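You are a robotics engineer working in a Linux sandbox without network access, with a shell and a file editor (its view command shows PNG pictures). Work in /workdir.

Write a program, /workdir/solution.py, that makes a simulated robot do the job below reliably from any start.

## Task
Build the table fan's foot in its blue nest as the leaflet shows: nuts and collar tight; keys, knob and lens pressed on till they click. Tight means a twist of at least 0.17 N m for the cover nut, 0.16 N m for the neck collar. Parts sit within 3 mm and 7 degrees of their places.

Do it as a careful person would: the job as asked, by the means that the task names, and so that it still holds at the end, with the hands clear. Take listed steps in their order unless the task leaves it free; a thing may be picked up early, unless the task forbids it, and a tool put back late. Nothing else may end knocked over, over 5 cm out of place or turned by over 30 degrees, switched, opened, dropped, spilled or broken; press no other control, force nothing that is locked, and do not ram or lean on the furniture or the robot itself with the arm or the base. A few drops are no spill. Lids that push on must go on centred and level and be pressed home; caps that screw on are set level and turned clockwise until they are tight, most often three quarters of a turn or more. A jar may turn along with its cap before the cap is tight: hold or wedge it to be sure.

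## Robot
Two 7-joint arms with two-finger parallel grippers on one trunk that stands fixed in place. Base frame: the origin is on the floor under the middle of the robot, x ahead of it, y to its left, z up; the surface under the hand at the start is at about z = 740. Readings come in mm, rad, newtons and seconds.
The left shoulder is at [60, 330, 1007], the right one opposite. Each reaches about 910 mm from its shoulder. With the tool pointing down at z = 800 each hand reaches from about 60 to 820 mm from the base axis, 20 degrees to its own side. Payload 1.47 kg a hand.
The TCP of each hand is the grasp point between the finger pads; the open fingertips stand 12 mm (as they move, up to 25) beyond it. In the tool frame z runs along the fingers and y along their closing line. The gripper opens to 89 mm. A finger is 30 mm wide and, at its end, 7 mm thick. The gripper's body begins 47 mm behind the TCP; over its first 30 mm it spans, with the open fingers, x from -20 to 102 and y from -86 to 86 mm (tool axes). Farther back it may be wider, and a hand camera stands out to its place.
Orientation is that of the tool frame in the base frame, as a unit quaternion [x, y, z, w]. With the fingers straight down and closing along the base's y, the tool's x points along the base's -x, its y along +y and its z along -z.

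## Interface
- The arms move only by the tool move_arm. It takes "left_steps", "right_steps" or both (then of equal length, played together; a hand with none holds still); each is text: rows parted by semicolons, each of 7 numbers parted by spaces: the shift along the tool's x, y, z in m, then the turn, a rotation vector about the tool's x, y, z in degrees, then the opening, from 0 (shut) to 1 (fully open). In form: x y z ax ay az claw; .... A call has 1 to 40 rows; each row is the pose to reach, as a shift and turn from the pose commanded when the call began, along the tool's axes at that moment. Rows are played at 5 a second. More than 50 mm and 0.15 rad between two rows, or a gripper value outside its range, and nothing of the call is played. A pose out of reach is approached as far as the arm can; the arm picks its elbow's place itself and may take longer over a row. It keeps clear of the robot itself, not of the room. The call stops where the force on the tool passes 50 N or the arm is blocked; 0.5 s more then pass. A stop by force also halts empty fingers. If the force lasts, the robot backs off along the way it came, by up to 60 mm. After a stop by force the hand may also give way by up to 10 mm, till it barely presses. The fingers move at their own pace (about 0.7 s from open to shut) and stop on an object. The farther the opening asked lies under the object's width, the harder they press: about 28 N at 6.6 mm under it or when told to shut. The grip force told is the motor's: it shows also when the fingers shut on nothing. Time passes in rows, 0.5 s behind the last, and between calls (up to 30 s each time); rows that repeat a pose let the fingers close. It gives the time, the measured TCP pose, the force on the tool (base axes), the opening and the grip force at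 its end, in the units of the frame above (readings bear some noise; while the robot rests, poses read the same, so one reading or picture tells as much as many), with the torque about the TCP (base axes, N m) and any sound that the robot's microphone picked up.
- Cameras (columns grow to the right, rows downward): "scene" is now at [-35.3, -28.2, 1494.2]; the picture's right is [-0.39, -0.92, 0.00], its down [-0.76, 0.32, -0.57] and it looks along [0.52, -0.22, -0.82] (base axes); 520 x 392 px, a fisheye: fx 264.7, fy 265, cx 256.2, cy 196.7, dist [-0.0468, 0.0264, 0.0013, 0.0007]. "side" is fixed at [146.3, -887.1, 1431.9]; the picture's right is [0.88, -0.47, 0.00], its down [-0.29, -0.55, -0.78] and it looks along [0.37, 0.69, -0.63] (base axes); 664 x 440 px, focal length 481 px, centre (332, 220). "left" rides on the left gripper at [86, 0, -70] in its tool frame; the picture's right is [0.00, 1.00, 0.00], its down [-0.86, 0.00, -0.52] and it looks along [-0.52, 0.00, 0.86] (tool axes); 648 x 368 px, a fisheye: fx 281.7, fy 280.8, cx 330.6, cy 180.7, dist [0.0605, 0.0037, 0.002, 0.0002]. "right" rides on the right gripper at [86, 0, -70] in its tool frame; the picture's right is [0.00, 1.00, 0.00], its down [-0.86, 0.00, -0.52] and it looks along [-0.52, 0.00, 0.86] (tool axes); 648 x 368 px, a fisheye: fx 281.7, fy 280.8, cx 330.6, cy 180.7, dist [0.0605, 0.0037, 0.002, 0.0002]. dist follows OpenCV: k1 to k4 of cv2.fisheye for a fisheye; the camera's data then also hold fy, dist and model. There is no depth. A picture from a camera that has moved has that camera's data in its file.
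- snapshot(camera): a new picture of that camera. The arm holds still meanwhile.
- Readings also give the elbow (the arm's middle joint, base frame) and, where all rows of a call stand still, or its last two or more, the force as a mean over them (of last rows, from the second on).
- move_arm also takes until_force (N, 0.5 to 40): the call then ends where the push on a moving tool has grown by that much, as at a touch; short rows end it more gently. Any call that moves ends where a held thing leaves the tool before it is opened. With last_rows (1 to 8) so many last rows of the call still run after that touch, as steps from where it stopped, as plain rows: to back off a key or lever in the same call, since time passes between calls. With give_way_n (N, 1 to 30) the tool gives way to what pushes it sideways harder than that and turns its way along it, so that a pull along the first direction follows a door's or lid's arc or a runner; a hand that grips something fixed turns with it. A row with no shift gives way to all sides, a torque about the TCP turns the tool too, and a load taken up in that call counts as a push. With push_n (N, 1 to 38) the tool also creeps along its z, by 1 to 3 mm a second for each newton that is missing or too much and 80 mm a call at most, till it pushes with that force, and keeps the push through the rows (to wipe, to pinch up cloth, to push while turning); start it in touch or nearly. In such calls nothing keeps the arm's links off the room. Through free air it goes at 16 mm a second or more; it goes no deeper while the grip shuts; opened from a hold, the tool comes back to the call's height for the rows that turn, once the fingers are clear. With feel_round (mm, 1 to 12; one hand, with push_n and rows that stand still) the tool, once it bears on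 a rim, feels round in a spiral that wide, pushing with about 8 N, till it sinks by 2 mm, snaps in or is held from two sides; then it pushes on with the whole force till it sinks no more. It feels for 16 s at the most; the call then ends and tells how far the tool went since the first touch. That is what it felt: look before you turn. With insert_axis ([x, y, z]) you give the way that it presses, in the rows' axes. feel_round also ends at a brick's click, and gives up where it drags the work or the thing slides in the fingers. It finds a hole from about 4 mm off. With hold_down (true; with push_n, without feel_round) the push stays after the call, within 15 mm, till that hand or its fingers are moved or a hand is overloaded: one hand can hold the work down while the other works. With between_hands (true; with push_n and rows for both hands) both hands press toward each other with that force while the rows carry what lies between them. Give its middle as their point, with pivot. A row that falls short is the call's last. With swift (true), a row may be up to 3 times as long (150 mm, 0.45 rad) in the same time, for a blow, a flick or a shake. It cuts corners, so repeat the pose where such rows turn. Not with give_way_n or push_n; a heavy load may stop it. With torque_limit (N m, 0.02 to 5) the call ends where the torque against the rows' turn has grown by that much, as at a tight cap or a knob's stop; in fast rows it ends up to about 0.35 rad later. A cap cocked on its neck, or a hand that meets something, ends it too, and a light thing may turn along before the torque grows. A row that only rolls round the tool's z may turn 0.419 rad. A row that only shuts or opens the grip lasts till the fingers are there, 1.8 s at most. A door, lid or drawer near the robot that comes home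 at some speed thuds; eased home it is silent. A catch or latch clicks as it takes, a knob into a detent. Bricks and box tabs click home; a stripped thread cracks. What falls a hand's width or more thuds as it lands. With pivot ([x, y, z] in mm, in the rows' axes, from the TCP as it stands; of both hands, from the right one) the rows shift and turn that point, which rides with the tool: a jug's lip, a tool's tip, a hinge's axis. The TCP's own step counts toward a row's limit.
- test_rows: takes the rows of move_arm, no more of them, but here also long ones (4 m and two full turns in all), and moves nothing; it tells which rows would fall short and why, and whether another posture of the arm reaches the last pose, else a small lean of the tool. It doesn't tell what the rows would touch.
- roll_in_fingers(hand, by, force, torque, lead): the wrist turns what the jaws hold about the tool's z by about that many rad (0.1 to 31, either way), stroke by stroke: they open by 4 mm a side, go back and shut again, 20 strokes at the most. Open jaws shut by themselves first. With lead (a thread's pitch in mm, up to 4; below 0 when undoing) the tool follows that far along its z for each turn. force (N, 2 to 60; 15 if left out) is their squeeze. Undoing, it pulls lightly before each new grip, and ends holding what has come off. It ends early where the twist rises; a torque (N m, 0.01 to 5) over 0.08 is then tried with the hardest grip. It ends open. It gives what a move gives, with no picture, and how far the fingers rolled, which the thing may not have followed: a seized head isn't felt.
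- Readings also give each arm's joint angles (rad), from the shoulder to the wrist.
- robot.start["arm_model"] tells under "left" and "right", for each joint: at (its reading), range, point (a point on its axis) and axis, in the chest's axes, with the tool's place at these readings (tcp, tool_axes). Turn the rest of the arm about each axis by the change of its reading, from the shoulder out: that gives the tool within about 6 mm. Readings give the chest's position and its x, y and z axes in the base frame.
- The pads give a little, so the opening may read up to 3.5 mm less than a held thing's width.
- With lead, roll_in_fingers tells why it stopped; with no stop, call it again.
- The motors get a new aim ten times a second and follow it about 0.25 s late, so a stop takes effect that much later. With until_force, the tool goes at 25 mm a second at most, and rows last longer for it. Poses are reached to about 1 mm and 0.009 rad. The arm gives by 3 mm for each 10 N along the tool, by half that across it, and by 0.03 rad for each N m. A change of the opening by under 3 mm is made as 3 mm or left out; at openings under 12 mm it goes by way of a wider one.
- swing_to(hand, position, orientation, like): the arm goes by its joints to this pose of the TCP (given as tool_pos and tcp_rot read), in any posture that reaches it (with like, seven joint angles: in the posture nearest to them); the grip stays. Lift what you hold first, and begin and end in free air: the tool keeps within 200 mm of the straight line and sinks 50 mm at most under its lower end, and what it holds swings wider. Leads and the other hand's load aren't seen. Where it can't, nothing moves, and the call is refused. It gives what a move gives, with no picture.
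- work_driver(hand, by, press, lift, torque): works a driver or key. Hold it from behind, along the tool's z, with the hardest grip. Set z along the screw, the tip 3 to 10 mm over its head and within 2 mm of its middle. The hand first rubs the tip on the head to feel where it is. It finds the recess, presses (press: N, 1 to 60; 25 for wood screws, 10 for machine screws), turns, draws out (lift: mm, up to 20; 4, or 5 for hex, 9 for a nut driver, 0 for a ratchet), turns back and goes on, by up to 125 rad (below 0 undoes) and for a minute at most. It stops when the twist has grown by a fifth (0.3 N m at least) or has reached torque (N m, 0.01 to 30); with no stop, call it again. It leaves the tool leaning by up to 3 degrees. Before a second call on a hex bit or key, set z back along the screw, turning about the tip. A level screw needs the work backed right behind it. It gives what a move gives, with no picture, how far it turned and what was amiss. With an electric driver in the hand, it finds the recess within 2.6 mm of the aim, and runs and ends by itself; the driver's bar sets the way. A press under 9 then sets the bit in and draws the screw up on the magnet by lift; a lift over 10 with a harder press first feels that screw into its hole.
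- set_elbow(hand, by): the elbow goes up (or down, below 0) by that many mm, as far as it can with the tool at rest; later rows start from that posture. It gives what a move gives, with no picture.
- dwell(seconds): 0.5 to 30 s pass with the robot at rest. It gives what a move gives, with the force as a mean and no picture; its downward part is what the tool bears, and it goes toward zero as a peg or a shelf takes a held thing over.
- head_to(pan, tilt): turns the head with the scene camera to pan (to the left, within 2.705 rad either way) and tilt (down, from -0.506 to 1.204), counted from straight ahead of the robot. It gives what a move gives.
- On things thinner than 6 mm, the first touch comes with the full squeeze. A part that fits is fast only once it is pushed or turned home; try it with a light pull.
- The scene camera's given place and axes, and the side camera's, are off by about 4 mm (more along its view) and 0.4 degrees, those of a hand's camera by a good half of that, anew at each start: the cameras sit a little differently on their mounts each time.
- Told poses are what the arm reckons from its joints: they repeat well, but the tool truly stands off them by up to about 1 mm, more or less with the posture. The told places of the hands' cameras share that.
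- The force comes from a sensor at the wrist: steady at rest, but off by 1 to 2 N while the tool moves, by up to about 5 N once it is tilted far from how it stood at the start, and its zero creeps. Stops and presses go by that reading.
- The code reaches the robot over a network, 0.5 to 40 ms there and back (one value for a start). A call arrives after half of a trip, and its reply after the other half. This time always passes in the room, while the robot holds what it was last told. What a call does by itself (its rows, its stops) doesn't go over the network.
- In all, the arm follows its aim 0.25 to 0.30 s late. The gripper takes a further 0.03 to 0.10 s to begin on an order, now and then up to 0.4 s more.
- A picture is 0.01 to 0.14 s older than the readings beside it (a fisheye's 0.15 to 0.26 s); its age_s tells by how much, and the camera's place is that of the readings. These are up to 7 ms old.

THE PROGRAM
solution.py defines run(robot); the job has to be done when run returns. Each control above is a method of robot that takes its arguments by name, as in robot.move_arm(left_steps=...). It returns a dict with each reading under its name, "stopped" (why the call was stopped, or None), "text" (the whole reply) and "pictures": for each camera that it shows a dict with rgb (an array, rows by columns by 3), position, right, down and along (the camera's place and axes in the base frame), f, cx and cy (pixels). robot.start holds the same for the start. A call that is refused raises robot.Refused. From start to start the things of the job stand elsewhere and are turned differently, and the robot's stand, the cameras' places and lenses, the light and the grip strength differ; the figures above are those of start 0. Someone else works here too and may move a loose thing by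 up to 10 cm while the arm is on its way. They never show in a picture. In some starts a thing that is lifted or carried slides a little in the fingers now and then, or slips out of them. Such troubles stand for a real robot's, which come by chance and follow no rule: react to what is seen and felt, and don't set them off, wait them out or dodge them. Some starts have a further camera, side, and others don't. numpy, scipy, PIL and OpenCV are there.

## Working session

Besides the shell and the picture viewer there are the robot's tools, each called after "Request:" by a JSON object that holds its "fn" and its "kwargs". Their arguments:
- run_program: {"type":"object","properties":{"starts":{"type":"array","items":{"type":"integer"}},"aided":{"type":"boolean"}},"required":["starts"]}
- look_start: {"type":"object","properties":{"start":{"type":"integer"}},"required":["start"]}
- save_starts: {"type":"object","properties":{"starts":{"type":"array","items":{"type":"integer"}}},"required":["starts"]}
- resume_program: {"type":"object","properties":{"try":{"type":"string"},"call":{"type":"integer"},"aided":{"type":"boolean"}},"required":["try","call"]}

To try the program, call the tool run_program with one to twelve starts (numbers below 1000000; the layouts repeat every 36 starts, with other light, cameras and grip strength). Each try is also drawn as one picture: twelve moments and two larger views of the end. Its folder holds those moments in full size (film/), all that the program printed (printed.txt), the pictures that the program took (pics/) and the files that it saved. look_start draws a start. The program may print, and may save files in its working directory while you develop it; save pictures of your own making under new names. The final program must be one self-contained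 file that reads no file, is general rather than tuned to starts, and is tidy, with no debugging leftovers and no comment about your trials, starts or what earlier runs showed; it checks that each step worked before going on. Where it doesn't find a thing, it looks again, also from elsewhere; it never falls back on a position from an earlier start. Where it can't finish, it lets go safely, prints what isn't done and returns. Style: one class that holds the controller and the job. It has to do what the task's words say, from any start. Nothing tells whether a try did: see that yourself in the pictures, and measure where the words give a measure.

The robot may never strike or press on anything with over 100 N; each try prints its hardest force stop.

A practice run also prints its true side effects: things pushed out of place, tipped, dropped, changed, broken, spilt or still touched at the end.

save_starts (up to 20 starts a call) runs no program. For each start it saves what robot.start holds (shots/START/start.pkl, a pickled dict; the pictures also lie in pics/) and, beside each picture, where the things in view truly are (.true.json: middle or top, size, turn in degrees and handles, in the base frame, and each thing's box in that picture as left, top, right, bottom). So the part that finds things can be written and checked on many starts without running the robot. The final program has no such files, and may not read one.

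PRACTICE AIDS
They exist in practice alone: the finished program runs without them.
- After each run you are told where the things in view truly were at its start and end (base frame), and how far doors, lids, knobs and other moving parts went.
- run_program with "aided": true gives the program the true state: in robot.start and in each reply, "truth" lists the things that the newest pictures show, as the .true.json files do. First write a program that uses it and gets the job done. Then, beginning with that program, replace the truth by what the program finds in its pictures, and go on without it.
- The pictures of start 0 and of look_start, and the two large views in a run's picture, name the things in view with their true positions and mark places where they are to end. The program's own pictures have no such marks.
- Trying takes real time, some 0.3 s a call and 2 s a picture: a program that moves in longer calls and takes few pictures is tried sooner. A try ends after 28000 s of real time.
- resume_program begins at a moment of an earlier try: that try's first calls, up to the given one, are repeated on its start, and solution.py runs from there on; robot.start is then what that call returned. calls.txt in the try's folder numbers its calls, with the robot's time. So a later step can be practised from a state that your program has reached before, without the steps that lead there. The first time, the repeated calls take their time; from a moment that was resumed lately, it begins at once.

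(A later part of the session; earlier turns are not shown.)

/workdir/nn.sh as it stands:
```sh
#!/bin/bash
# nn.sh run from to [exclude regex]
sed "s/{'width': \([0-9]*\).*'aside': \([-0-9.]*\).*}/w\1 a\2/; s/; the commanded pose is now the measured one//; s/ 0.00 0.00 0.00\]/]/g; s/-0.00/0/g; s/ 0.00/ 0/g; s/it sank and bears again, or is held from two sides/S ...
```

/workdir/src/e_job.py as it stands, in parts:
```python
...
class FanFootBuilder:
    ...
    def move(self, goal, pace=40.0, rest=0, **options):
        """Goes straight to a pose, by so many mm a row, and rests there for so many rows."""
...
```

Request:
{"fn": "run_program", "kwargs": {"starts": [0,3,7,12,19,22,24,25,27,31,32,33]}}

```text
start 0: the program ran to its end; ended at 607 s after 280 calls; force stops 0; side effects: none; picture: runs/019_start0/film.png
truly, at the start (base frame, mm): iron weight middle [523.0, 175.0, 750.0], turned -124.0 degrees; iron weight middle [609.0, 160.0, 750.0], turned -4.0 degrees; run capacitor middle [685.0, -110.0, 756.0], turned 7.0 degrees; terminal block middle [373.0, 51.0, 749.0], turned 143.0 degrees; speed switch middle [698.0, 136.0, 764.0], turned -76.0 degrees; clockwork timer middle [721.0, -2.0, 766.0], turned 58.0 degrees; pilot lamp middle [536.0, 108.0, 763.0], turned -107.0 degrees; top cover middle [555.0, -372.0, 770.0], turned -90.0 degrees; trim ring middle [413.0, -543.0, 744.0], turned 177.0 degrees; neck tube middle [394.0, -438.0, 775.0], turned 173.0 degrees; cover nut middle [620.0, 82.0, 746.0], turned -110.0 degrees; cover nut middle [435.0, 98.0, 746.0], turned 125.0 degrees; piano key middle [650.0, -2.0, 747.0], turned -113.0 degrees; piano key middle [404.0, -135.0, 747.0], turned -162.0 degrees; piano key middle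 [424.0, -213.0, 747.0], turned -116.0 degrees; piano key middle [420.0, -378.0, 747.0], turned -168.0 degrees
truly, at the end (base frame, mm): iron weight middle [523.0, 175.0, 750.0], turned -124.0 degrees; iron weight middle [609.0, 160.0, 750.0], turned -4.0 degrees; run capacitor middle [685.0, -110.0, 756.0], turned 7.0 degrees; terminal block middle [373.0, 51.0, 749.0], turned 143.0 degrees; speed switch middle [698.0, 136.0, 764.0], turned -76.0 degrees; clockwork timer middle [693.0, -44.0, 766.0], turned 60.0 degrees; pilot lamp middle [536.0, 108.0, 763.0], turned -107.0 degrees; top cover middle [555.0, -372.0, 770.0], turned -90.0 degrees; trim ring middle [413.0, -543.0, 744.0], turned 177.0 degrees; neck tube middle [394.0, -438.0, 775.0], turned 173.0 degrees; cover nut middle [635.0, 219.0, 751.0], turned -26.0 degrees; cover nut middle [435.0, 98.0, 746.0], turned 125.0 degrees; piano key middle [656.0, -1.0, 747.0], turned -114.0 degrees; piano key middle [404.0, -135.0, 747.0], turned -162.0 degrees; piano key middle [424.0, -213.0, 747.0], turned -116.0 degrees; piano key middle [494.0, 121.0, 747.0], turned -49.0 degrees
built 0 real 740 cpu 86

start 3: the program did not end by itself; ended at 20996 s after 17752 calls; force stops 0; side effects: fb key blue is still touched; picture: runs/019_start3/film.png
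truly, at the start (base frame, mm): iron weight middle [614.0, 145.0, 750.0], turned 85.0 degrees; iron weight middle [455.0, 293.0, 750.0], turned 174.0 degrees; run capacitor middle [442.0, 146.0, 756.0], turned 92.0 degrees; terminal block middle [396.0, 218.0, 749.0], turned -151.0 degrees; speed switch middle [517.0, 139.0, 764.0], turned -38.0 degrees; clockwork timer middle [563.0, 379.0, 766.0], turned -119.0 degrees; pilot lamp middle [669.0, 175.0, 763.0], turned -95.0 degrees; top cover middle [608.0, -268.0, 770.0], turned -171.0 degrees; trim ring middle [533.0, -420.0, 744.0], turned 86.0 degrees; neck tube middle [402.0, -483.0, 775.0], turned -174.0 degrees; cover nut middle [364.0, 172.0, 746.0], turned 179.0 degrees; cover nut middle [515.0, 231.0, 746.0], turned 122.0 degrees; piano key middle [322.0, 56.0, 747.0], turned -57.0 degrees; piano key middle [681.0, 140.0, 747.0], turned 96.0 degrees; piano key middle [631.0, -150.0, 747.0], turned 86.0 degrees; piano key middle [393.0, -270.0, 747.0], turned -151.0 degrees
truly, at the end (base frame, mm): iron weight middle [614.0, 145.0, 750.0], turned 85.0 degrees; iron weight middle [455.0, 293.0, 750.0], turned 174.0 degrees; run capacitor middle [442.0, 146.0, 756.0], turned 92.0 degrees; terminal block middle [396.0, 218.0, 749.0], turned -151.0 degrees; speed switch middle [517.0, 139.0, 764.0], turned -38.0 degrees; clockwork timer middle [563.0, 379.0, 766.0], turned -119.0 degrees; pilot lamp middle [669.0, 175.0, 763.0], turned -95.0 degrees; top cover middle [608.0, -268.0, 770.0], turned -171.0 degrees; trim ring middle [533.0, -420.0, 744.0], turned 86.0 degrees; neck tube middle [402.0, -483.0, 775.0], turned -174.0 degrees; cover nut middle [335.0, 80.0, 746.0], turned 157.0 degrees; cover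 nut middle [515.0, 231.0, 746.0], turned 122.0 degrees; piano key middle [315.0, 52.0, 747.0], turned -34.0 degrees; piano key middle [681.0, 140.0, 747.0], turned 96.0 degrees; piano key middle [420.0, -41.0, 768.0], turned -70.0 degrees; piano key middle [316.0, -117.0, 780.0], turned 178.0 degrees

start 7: the program ran to its end; ended at 1928 s after 869 calls; force stops 0; side effects: none; picture: runs/019_start7/film.png
truly, at the start (base frame, mm): iron weight middle [468.0, -136.0, 750.0], turned -105.0 degrees; iron weight middle [465.0, 276.0, 750.0], turned -49.0 degrees; run capacitor middle [717.0, 103.0, 756.0], turned 116.0 degrees; terminal block middle [768.0, 21.0, 749.0], turned 107.0 degrees; speed switch middle [542.0, 146.0, 764.0], turned 0.0 degrees; clockwork timer middle [706.0, 315.0, 766.0], turned 141.0 degrees; pilot lamp middle [619.0, 181.0, 763.0], turned -44.0 degrees; top cover middle [708.0, -400.0, 770.0], turned 92.0 degrees; trim ring middle [590.0, -448.0, 744.0], turned -161.0 degrees; neck tube middle [500.0, -415.0, 775.0], turned -106.0 degrees; cover nut middle [560.0, -301.0, 746.0], turned -51.0 degrees; cover nut middle [545.0, 254.0, 746.0], turned -72.0 degrees; piano key middle [622.0, 92.0, 747.0], turned 48.0 degrees; piano key middle [421.0, 10.0, 747.0], turned 45.0 degrees; piano key middle [705.0, -169.0, 747.0], turned -87.0 degrees; piano key middle [425.0, 213.0, 747.0], turned 80.0 degrees
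truly, at the end (base frame, mm): iron weight middle [468.0, -136.0, 750.0], turned -105.0 degrees; iron weight middle [465.0, 276.0, 750.0], turned -49.0 degrees; run capacitor middle [525.0, -360.0, 750.0], turned 12.0 degrees; terminal block middle [506.0, 265.0, 749.0], turned 59.0 degrees; speed switch middle [542.0, 146.0, 764.0], turned 0.0 degrees; clockwork timer middle [626.0, 340.0, 766.0], turned -158.0 degrees; pilot lamp middle [600.0, 224.0, 746.0], turned -131.0 degrees; top cover middle [708.0, -400.0, 770.0], turned 92.0 degrees; trim ring middle [590.0, -448.0, 744.0], turned -161.0 degrees; neck tube middle [486.0, 60.0, 775.0], turned -76.0 degrees; cover nut middle [560.0, -301.0, 746.0], turned -51.0 degrees; cover nut middle [554.0, 58.0, 746.0], turned -48.0 degrees; piano key middle [621.0, 92.0, 747.0], turned 50.0 degrees; piano key middle [421.0, 10.0, 747.0], turned 45.0 degrees; piano key middle [565.0, 199.0, 747.0], turned 138.0 degrees; piano key middle [466.0, -261.0, 752.0], turned 65.0 degrees
built 0 real 2184 cpu 287

start 12: the program ran to its end; ended at 2340 s after 1182 calls; force stops 0; side effects: none; picture: runs/019_start12/film.png
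truly, at the start (base frame, mm): iron weight middle [402.0, 342.0, 750.0], turned -114.0 degrees; iron weight middle [747.0, 361.0, 750.0], turned 11.0 degrees; run capacitor middle [525.0, 325.0, 756.0], turned 135.0 degrees; terminal block middle [408.0, 440.0, 749.0], turned 118.0 degrees; speed switch middle [755.0, 44.0, 764.0], turned -81.0 degrees; clockwork timer middle [728.0, 139.0, 766.0], turned 167.0 degrees; pilot lamp middle [435.0, 283.0, 763.0], turned 72.0 degrees; top cover middle [670.0, -238.0, 770.0], turned -90.0 degrees; trim ring middle [420.0, -331.0, 744.0], turned 93.0 degrees; neck tube middle [554.0, -242.0, 775.0], turned -16.0 degrees; cover nut middle [705.0, 279.0, 746.0], turned 54.0 degrees; cover nut middle [503.0, 479.0, 746.0], turned 151.0 degrees; piano key middle [649.0, -69.0, 747.0], turned 138.0 degrees; piano key middle [505.0, -119.0, 747.0], turned 34.0 degrees; piano key middle [389.0, 66.0, 747.0], turned -41.0 degrees; piano key middle [451.0, -145.0, 747.0], turned -124.0 degrees
truly, at the end (base frame, mm): iron weight middle [402.0, 342.0, 750.0], turned -114.0 degrees; iron weight middle [747.0, 361.0, 750.0], turned 11.0 degrees; run capacitor middle [536.0, -171.0, 756.0], turned 75.0 degrees; terminal block middle [505.0, 148.0, 763.0], turned -158.0 degrees; speed switch middle [755.0, 44.0, 764.0], turned -81.0 degrees; clockwork timer middle [445.0, -142.0, 760.0], turned 33.0 degrees; pilot lamp middle [555.0, -110.0, 763.0], turned -13.0 degrees; top cover middle [670.0, -238.0, 770.0], turned -90.0 degrees; trim ring middle [420.0, -331.0, 744.0], turned 93.0 degrees; neck tube middle [676.0, 211.0, 775.0], turned 44.0 degrees; cover nut middle [705.0, 279.0, 746.0], turned 54.0 degrees; cover nut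 middle [556.0, 491.0, 746.0], turned 133.0 degrees; piano key middle [649.0, -69.0, 747.0], turned 138.0 degrees; piano key middle [505.0, -119.0, 747.0], turned 34.0 degrees; piano key middle [416.0, 30.0, 747.0], turned 77.0 degrees; piano key middle [375.0, -89.0, 747.0], turned -110.0 degrees
built 0 real 2483 cpu 174

start 19: the program ran to its end; ended at 2120 s after 1009 calls; force stops 0; side effects: none; picture: runs/019_start19/film.png
truly, at the start (base frame, mm): iron weight middle [394.0, 315.0, 750.0], turned -64.0 degrees; iron weight middle [712.0, 216.0, 750.0], turned -106.0 degrees; run capacitor middle [657.0, -217.0, 756.0], turned 179.0 degrees; terminal block middle [387.0, 43.0, 749.0], turned 157.0 degrees; speed switch middle [601.0, 148.0, 764.0], turned -7.0 degrees; clockwork timer middle [446.0, 144.0, 766.0], turned 82.0 degrees; pilot lamp middle [602.0, 232.0, 763.0], turned -81.0 degrees; top cover middle [685.0, -431.0, 770.0], turned -138.0 degrees; trim ring middle [498.0, -488.0, 744.0], turned -121.0 degrees; neck tube middle [382.0, -417.0, 775.0], turned -125.0 degrees; cover nut middle [462.0, -194.0, 746.0], turned 117.0 degrees; cover nut middle [715.0, 343.0, 746.0], turned -162.0 degrees; piano key middle [366.0, -10.0, 747.0], turned 87.0 degrees; piano key middle [375.0, 174.0, 747.0], turned -60.0 degrees; piano key middle [353.0, -280.0, 747.0], turned 85.0 degrees; piano key middle [664.0, -21.0, 747.0], turned 110.0 degrees
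truly, at the end (base frame, mm): iron weight middle [394.0, 315.0, 750.0], turned -64.0 degrees; iron weight middle [712.0, 216.0, 750.0], turned -106.0 degrees; run capacitor middle [635.0, 270.0, 756.0], turned -122.0 degrees; terminal block middle [592.0, 390.0, 747.0], turned -109.0 degrees; speed switch middle [601.0, 148.0, 764.0], turned -7.0 degrees; clockwork timer middle [396.0, 49.0, 766.0], turned 24.0 degrees; pilot lamp middle [635.0, 351.0, 763.0], turned -105.0 degrees; top cover middle [685.0, -431.0, 770.0], turned -138.0 degrees; trim ring middle [498.0, -488.0, 744.0], turned -121.0 degrees; neck tube middle [375.0, -110.0, 775.0], turned -143.0 degrees; cover nut middle [554.0, 211.0, 746.0], turned -24.0 degrees; cover nut middle [715.0, 343.0, 746.0], turned -162.0 degrees; piano key middle [553.0, 411.0, 747.0], turned 41.0 degrees; piano key middle [375.0, 108.0, 747.0], turned -4.0 degrees; piano key middle [353.0, -280.0, 747.0], turned 85.0 degrees; piano key middle [664.0, -21.0, 747.0], turned 110.0 degrees
built 0 real 2272 cpu 172

start 22: the program ran to its end; ended at 147 s after 89 calls; force stops 0; side effects: none; picture: runs/019_start22/film.png
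truly, at the start (base frame, mm): iron weight middle [730.0, 200.0, 750.0], turned -43.0 degrees; iron weight middle [464.0, 261.0, 750.0], turned 72.0 degrees; run capacitor middle [478.0, -26.0, 756.0], turned -127.0 degrees; terminal block middle [591.0, 384.0, 749.0], turned 97.0 degrees; speed switch middle [787.0, 356.0, 764.0], turned 167.0 degrees; clockwork timer middle [553.0, 266.0, 766.0], turned -66.0 degrees; pilot lamp middle [661.0, 176.0, 763.0], turned 63.0 degrees; top cover middle [720.0, -320.0, 770.0], turned -79.0 degrees; trim ring middle [738.0, -50.0, 744.0], turned -41.0 degrees; neck tube middle [682.0, -125.0, 775.0], turned -86.0 degrees; cover nut middle [687.0, 278.0, 746.0], turned -4.0 degrees; cover nut middle [484.0, 180.0, 746.0], turned -119.0 degrees; piano key middle [454.0, 35.0, 747.0], turned 24.0 degrees; piano key middle [744.0, 99.0, 747.0], turned 148.0 degrees; piano key middle [579.0, -258.0, 747.0], turned 55.0 degrees; piano key middle [521.0, 346.0, 747.0], turned -159.0 degrees
truly, at the end (base frame, mm): iron weight middle [730.0, 200.0, 750.0], turned -43.0 degrees; iron weight middle [464.0, 261.0, 750.0], turned 72.0 degrees; run capacitor middle [478.0, -26.0, 756.0], turned -127.0 degrees; terminal block middle [591.0, 384.0, 749.0], turned 97.0 degrees; speed switch middle [787.0, 356.0, 764.0], turned 167.0 degrees; clockwork timer middle [553.0, 266.0, 766.0], turned -66.0 degrees; pilot lamp middle [661.0, 176.0, 763.0], turned 63.0 degrees; top cover middle [720.0, -320.0, 770.0], turned -79.0 degrees; trim ring middle [738.0, -50.0, 744.0], turned -41.0 degrees; neck tube middle [682.0, -125.0, 775.0], turned -86.0 degrees; cover nut middle [687.0, 278.0, 746.0], turned -4.0 degrees; cover nut middle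 [484.0, 180.0, 746.0], turned -119.0 degrees; piano key middle [454.0, 35.0, 747.0], turned 24.0 degrees; piano key middle [744.0, 99.0, 747.0], turned 148.0 degrees; piano key middle [579.0, -258.0, 747.0], turned 55.0 degrees; piano key middle [521.0, 346.0, 747.0], turned -159.0 degrees
built 0 real 235 cpu 25

start 24: the program ran to its end; ended at 297 s after 138 calls; force stops 0; side effects: none; picture: runs/019_start24/film.png
truly, at the start (base frame, mm): iron weight middle [669.0, 262.0, 750.0], turned 138.0 degrees; iron weight middle [670.0, 120.0, 750.0], turned -176.0 degrees; run capacitor middle [562.0, 513.0, 756.0], turned -168.0 degrees; terminal block middle [608.0, 325.0, 749.0], turned 80.0 degrees; speed switch middle [431.0, 369.0, 764.0], turned 81.0 degrees; clockwork timer middle [527.0, 279.0, 766.0], turned -176.0 degrees; pilot lamp middle [714.0, 418.0, 763.0], turned 172.0 degrees; top cover middle [631.0, -211.0, 770.0], turned -86.0 degrees; trim ring middle [394.0, -325.0, 744.0], turned -131.0 degrees; neck tube middle [515.0, -228.0, 775.0], turned -65.0 degrees; cover nut middle [461.0, 265.0, 746.0], turned 85.0 degrees; cover nut middle [412.0, 54.0, 746.0], turned -132.0 degrees; piano key middle [655.0, -16.0, 747.0], turned 58.0 degrees; piano key middle [380.0, 127.0, 747.0], turned 117.0 degrees; piano key middle [669.0, 39.0, 747.0], turned -165.0 degrees; piano key middle [506.0, 418.0, 747.0], turned -126.0 degrees
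truly, at the end (base frame, mm): 
built 0 real 431 cpu 61

start 25: the program ran to its end; ended at 645 s after 351 calls; force stops 0; side effects: none; picture: runs/019_start25/film.png
truly, at the start (base frame, mm): iron weight middle [662.0, 152.0, 750.0], turned 62.0 degrees; iron weight middle [445.0, 158.0, 750.0], turned -146.0 degrees; run capacitor middle [382.0, 158.0, 756.0], turned 79.0 degrees; terminal block middle [733.0, 110.0, 749.0], turned 10.0 degrees; speed switch middle [457.0, 405.0, 764.0], turned 9.0 degrees; clockwork timer middle [462.0, 272.0, 766.0], turned -51.0 degrees; pilot lamp middle [536.0, 162.0, 763.0], turned -53.0 degrees; top cover middle [563.0, -330.0, 770.0], turned -81.0 degrees; trim ring middle [711.0, 11.0, 744.0], turned 124.0 degrees; neck tube middle [379.0, -195.0, 775.0], turned 49.0 degrees; cover nut middle [659.0, 298.0, 746.0], turned -9.0 degrees; cover nut middle [569.0, 241.0, 746.0], turned -132.0 degrees; piano key middle [746.0, -169.0, 747.0], turned -81.0 degrees; piano key middle [405.0, -124.0, 747.0], turned -134.0 degrees; piano key middle [707.0, -257.0, 747.0], turned 90.0 degrees; piano key middle [409.0, -273.0, 747.0], turned 112.0 degrees
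truly, at the end (base frame, mm): iron weight middle [662.0, 152.0, 750.0], turned 62.0 degrees; iron weight middle [445.0, 158.0, 750.0], turned -146.0 degrees; run capacitor middle [382.0, 158.0, 756.0], turned 79.0 degrees; terminal block middle [733.0, 110.0, 749.0], turned 10.0 degrees; speed switch middle [438.0, 355.0, 752.0], turned 99.0 degrees; clockwork timer middle [464.0, 271.0, 766.0], turned -50.0 degrees; pilot lamp middle [536.0, 162.0, 763.0], turned -53.0 degrees; top cover middle [563.0, -330.0, 770.0], turned -81.0 degrees; trim ring middle [711.0, 11.0, 744.0], turned 124.0 degrees; neck tube middle [379.0, -195.0, 775.0], turned 49.0 degrees; cover nut middle [659.0, 298.0, 746.0], turned -9.0 degrees; cover nut middle [569.0, 241.0, 746.0], turned -132.0 degrees; piano key middle [746.0, -169.0, 747.0], turned -81.0 degrees; piano key middle [408.0, -67.0, 747.0], turned -134.0 degrees; piano key middle [716.0, -230.0, 747.0], turned 30.0 degrees; piano key middle [409.0, -273.0, 747.0], turned 112.0 degrees
Looking again: the nest is not where it seemed to be
Looking again: the nest is not where it seemed to be
built 0 real 706 cpu 44

start 27: the program did not end by itself; ended at 18382 s after 15814 calls; force stops 0; side effects: fb nut1 is still touched; picture: runs/019_start27/film.png
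truly, at the start (base frame, mm): iron weight middle [555.0, 228.0, 750.0], turned 148.0 degrees; iron weight middle [726.0, 344.0, 750.0], turned 88.0 degrees; run capacitor middle [347.0, 68.0, 756.0], turned 126.0 degrees; terminal block middle [630.0, -37.0, 749.0], turned 144.0 degrees; speed switch middle [444.0, 253.0, 764.0], turned 66.0 degrees; clockwork timer middle [465.0, 449.0, 766.0], turned -44.0 degrees; pilot lamp middle [373.0, 284.0, 763.0], turned 114.0 degrees; top cover middle [595.0, -255.0, 770.0], turned -80.0 degrees; trim ring middle [498.0, -458.0, 744.0], turned 23.0 degrees; neck tube middle [338.0, -190.0, 775.0], turned -143.0 degrees; cover nut middle [361.0, 220.0, 746.0], turned -29.0 degrees; cover nut middle [597.0, 363.0, 746.0], turned -113.0 degrees; piano key middle [646.0, -99.0, 747.0], turned -132.0 degrees; piano key middle [654.0, 168.0, 747.0], turned 18.0 degrees; piano key middle [387.0, -257.0, 747.0], turned -68.0 degrees; piano key middle [355.0, -78.0, 747.0], turned 32.0 degrees
truly, at the end (base frame, mm): iron weight middle [555.0, 228.0, 750.0], turned 148.0 degrees; iron weight middle [726.0, 344.0, 750.0], turned 88.0 degrees; run capacitor middle [347.0, 68.0, 756.0], turned 126.0 degrees; terminal block middle [630.0, -37.0, 749.0], turned 144.0 degrees; speed switch middle [444.0, 253.0, 764.0], turned 66.0 degrees; clockwork timer middle [465.0, 449.0, 766.0], turned -44.0 degrees; pilot lamp middle [373.0, 284.0, 763.0], turned 114.0 degrees; top cover middle [595.0, -255.0, 770.0], turned -80.0 degrees; trim ring middle [498.0, -458.0, 744.0], turned 23.0 degrees; neck tube middle [338.0, -190.0, 775.0], turned -143.0 degrees; cover nut middle [361.0, 220.0, 746.0], turned -29.0 degrees; cover nut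 middle [345.0, -237.0, 834.0], turned 92.0 degrees; piano key middle [646.0, -99.0, 747.0], turned -132.0 degrees; piano key middle [654.0, 168.0, 747.0], turned 18.0 degrees; piano key middle [387.0, -257.0, 747.0], turned -68.0 degrees; piano key middle [355.0, -78.0, 747.0], turned 32.0 degrees

start 31: the program ran to its end; ended at 160 s after 90 calls; force stops 0; side effects: none; picture: runs/019_start31/film.png
truly, at the start (base frame, mm): iron weight middle [527.0, 270.0, 750.0], turned 36.0 degrees; iron weight middle [880.0, 292.0, 750.0], turned -147.0 degrees; run capacitor middle [719.0, 382.0, 756.0], turned -86.0 degrees; terminal block middle [746.0, 52.0, 749.0], turned -74.0 degrees; speed switch middle [689.0, 269.0, 764.0], turned -123.0 degrees; clockwork timer middle [489.0, 348.0, 766.0], turned 15.0 degrees; pilot lamp middle [724.0, 437.0, 763.0], turned -74.0 degrees; top cover middle [684.0, -212.0, 770.0], turned -21.0 degrees; trim ring middle [718.0, -63.0, 744.0], turned 127.0 degrees; neck tube middle [530.0, -121.0, 775.0], turned 169.0 degrees; cover nut middle [459.0, -26.0, 746.0], turned 163.0 degrees; cover nut middle [788.0, 212.0, 746.0], turned -178.0 degrees; piano key middle [427.0, 53.0, 747.0], turned 20.0 degrees; piano key middle [523.0, -176.0, 747.0], turned -109.0 degrees; piano key middle [466.0, -83.0, 747.0], turned 152.0 degrees; piano key middle [567.0, 347.0, 747.0], turned 61.0 degrees
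truly, at the end (base frame, mm): iron weight middle [527.0, 270.0, 750.0], turned 36.0 degrees; iron weight middle [880.0, 292.0, 750.0], turned -147.0 degrees; run capacitor middle [719.0, 382.0, 756.0], turned -86.0 degrees; terminal block middle [746.0, 52.0, 749.0], turned -74.0 degrees; speed switch middle [689.0, 269.0, 764.0], turned -123.0 degrees; clockwork timer middle [489.0, 348.0, 766.0], turned 15.0 degrees; pilot lamp middle [724.0, 437.0, 763.0], turned -74.0 degrees; top cover middle [684.0, -212.0, 770.0], turned -21.0 degrees; trim ring middle [718.0, -63.0, 744.0], turned 127.0 degrees; neck tube middle [530.0, -121.0, 775.0], turned 169.0 degrees; cover nut middle [459.0, -26.0, 746.0], turned 163.0 degrees; cover nut middle [788.0, 212.0, 746.0], turned -178.0 degrees; piano key middle [427.0, 53.0, 747.0], turned 20.0 degrees; piano key middle [523.0, -176.0, 747.0], turned -109.0 degrees; piano key middle [466.0, -83.0, 747.0], turned 152.0 degrees; piano key middle [567.0, 347.0, 747.0], turned 61.0 degrees
built 0 real 234 cpu 31

start 32: the program did not end by itself; ended at 20878 s after 17306 calls; force stops 0; side effects: fb neck is still touched; picture: runs/019_start32/film.png
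truly, at the start (base frame, mm): iron weight middle [562.0, 212.0, 750.0], turned -159.0 degrees; iron weight middle [695.0, 163.0, 750.0], turned -158.0 degrees; run capacitor middle [629.0, 313.0, 756.0], turned -172.0 degrees; terminal block middle [740.0, 252.0, 749.0], turned 107.0 degrees; speed switch middle [398.0, 138.0, 764.0], turned -92.0 degrees; clockwork timer middle [406.0, 384.0, 766.0], turned 131.0 degrees; pilot lamp middle [441.0, 264.0, 763.0], turned -53.0 degrees; top cover middle [647.0, -403.0, 770.0], turned 61.0 degrees; trim ring middle [405.0, -383.0, 744.0], turned -82.0 degrees; neck tube middle [399.0, -277.0, 775.0], turned 79.0 degrees; cover nut middle [529.0, 301.0, 746.0], turned 47.0 degrees; cover nut middle [706.0, -15.0, 746.0], turned 20.0 degrees; piano key middle [710.0, 53.0, 747.0], turned 113.0 degrees; piano key middle [447.0, 198.0, 747.0], turned 62.0 degrees; piano key middle [408.0, -74.0, 747.0], turned -15.0 degrees; piano key middle [372.0, 229.0, 747.0], turned -155.0 degrees
truly, at the end (base frame, mm): iron weight middle [562.0, 212.0, 750.0], turned -159.0 degrees; iron weight middle [695.0, 163.0, 750.0], turned -158.0 degrees; run capacitor middle [629.0, 313.0, 756.0], turned -172.0 degrees; terminal block middle [740.0, 252.0, 749.0], turned 107.0 degrees; speed switch middle [398.0, 138.0, 764.0], turned -92.0 degrees; clockwork timer middle [406.0, 384.0, 766.0], turned 131.0 degrees; pilot lamp middle [441.0, 264.0, 763.0], turned -53.0 degrees; top cover middle [647.0, -403.0, 770.0], turned 61.0 degrees; trim ring middle [405.0, -383.0, 744.0], turned -82.0 degrees; neck tube middle [355.0, -123.0, 786.0], turned 18.0 degrees; cover nut middle [348.0, 195.0, 751.0], turned 70.0 degrees; cover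 nut middle [706.0, -15.0, 746.0], turned 20.0 degrees; piano key middle [575.0, -160.0, 747.0], turned 9.0 degrees; piano key middle [695.0, -61.0, 747.0], turned -73.0 degrees; piano key middle [408.0, -74.0, 747.0], turned -15.0 degrees; piano key middle [372.0, 229.0, 747.0], turned -155.0 degrees

start 33: the program did not end by itself; ended at 21907 s after 18475 calls; force stops 0; side effects: fb key white is still touched; picture: runs/019_start33/film.png
truly, at the start (base frame, mm): iron weight middle [856.0, 176.0, 750.0], turned 24.0 degrees; iron weight middle [814.0, 281.0, 750.0], turned -48.0 degrees; run capacitor middle [555.0, 319.0, 756.0], turned -95.0 degrees; terminal block middle [727.0, 97.0, 749.0], turned 143.0 degrees; speed switch middle [533.0, 147.0, 764.0], turned 153.0 degrees; clockwork timer middle [701.0, 201.0, 766.0], turned -75.0 degrees; pilot lamp middle [504.0, 216.0, 763.0], turned 51.0 degrees; top cover middle [680.0, -390.0, 770.0], turned -99.0 degrees; trim ring middle [451.0, -367.0, 744.0], turned -122.0 degrees; neck tube middle [539.0, -374.0, 775.0], turned 58.0 degrees; cover nut middle [642.0, 407.0, 746.0], turned -21.0 degrees; cover nut middle [483.0, 284.0, 746.0], turned 147.0 degrees; piano key middle [496.0, -308.0, 747.0], turned -109.0 degrees; piano key middle [452.0, 152.0, 747.0], turned 72.0 degrees; piano key middle [827.0, -134.0, 747.0], turned 54.0 degrees; piano key middle [765.0, -85.0, 747.0], turned 5.0 degrees
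truly, at the end (base frame, mm): iron weight middle [856.0, 176.0, 750.0], turned 24.0 degrees; iron weight middle [814.0, 281.0, 750.0], turned -48.0 degrees; run capacitor middle [555.0, 319.0, 756.0], turned -95.0 degrees; terminal block middle [727.0, 97.0, 749.0], turned 143.0 degrees; speed switch middle [533.0, 147.0, 764.0], turned 153.0 degrees; clockwork timer middle [701.0, 201.0, 766.0], turned -75.0 degrees; pilot lamp middle [504.0, 216.0, 763.0], turned 51.0 degrees; top cover middle [680.0, -390.0, 770.0], turned -99.0 degrees; trim ring middle [451.0, -367.0, 744.0], turned -122.0 degrees; neck tube middle [539.0, -374.0, 775.0], turned 58.0 degrees; cover nut middle [580.0, 400.0, 746.0], turned 0.0 degrees; cover nut middle [483.0, 284.0, 746.0], turned 147.0 degrees; piano key middle [496.0, -308.0, 747.0], turned -109.0 degrees; piano key middle [592.0, 229.0, 768.0], turned 169.0 degrees; piano key middle [827.0, -134.0, 747.0], turned 54.0 degrees; piano key middle [765.0, -85.0, 747.0], turned 5.0 degrees
```

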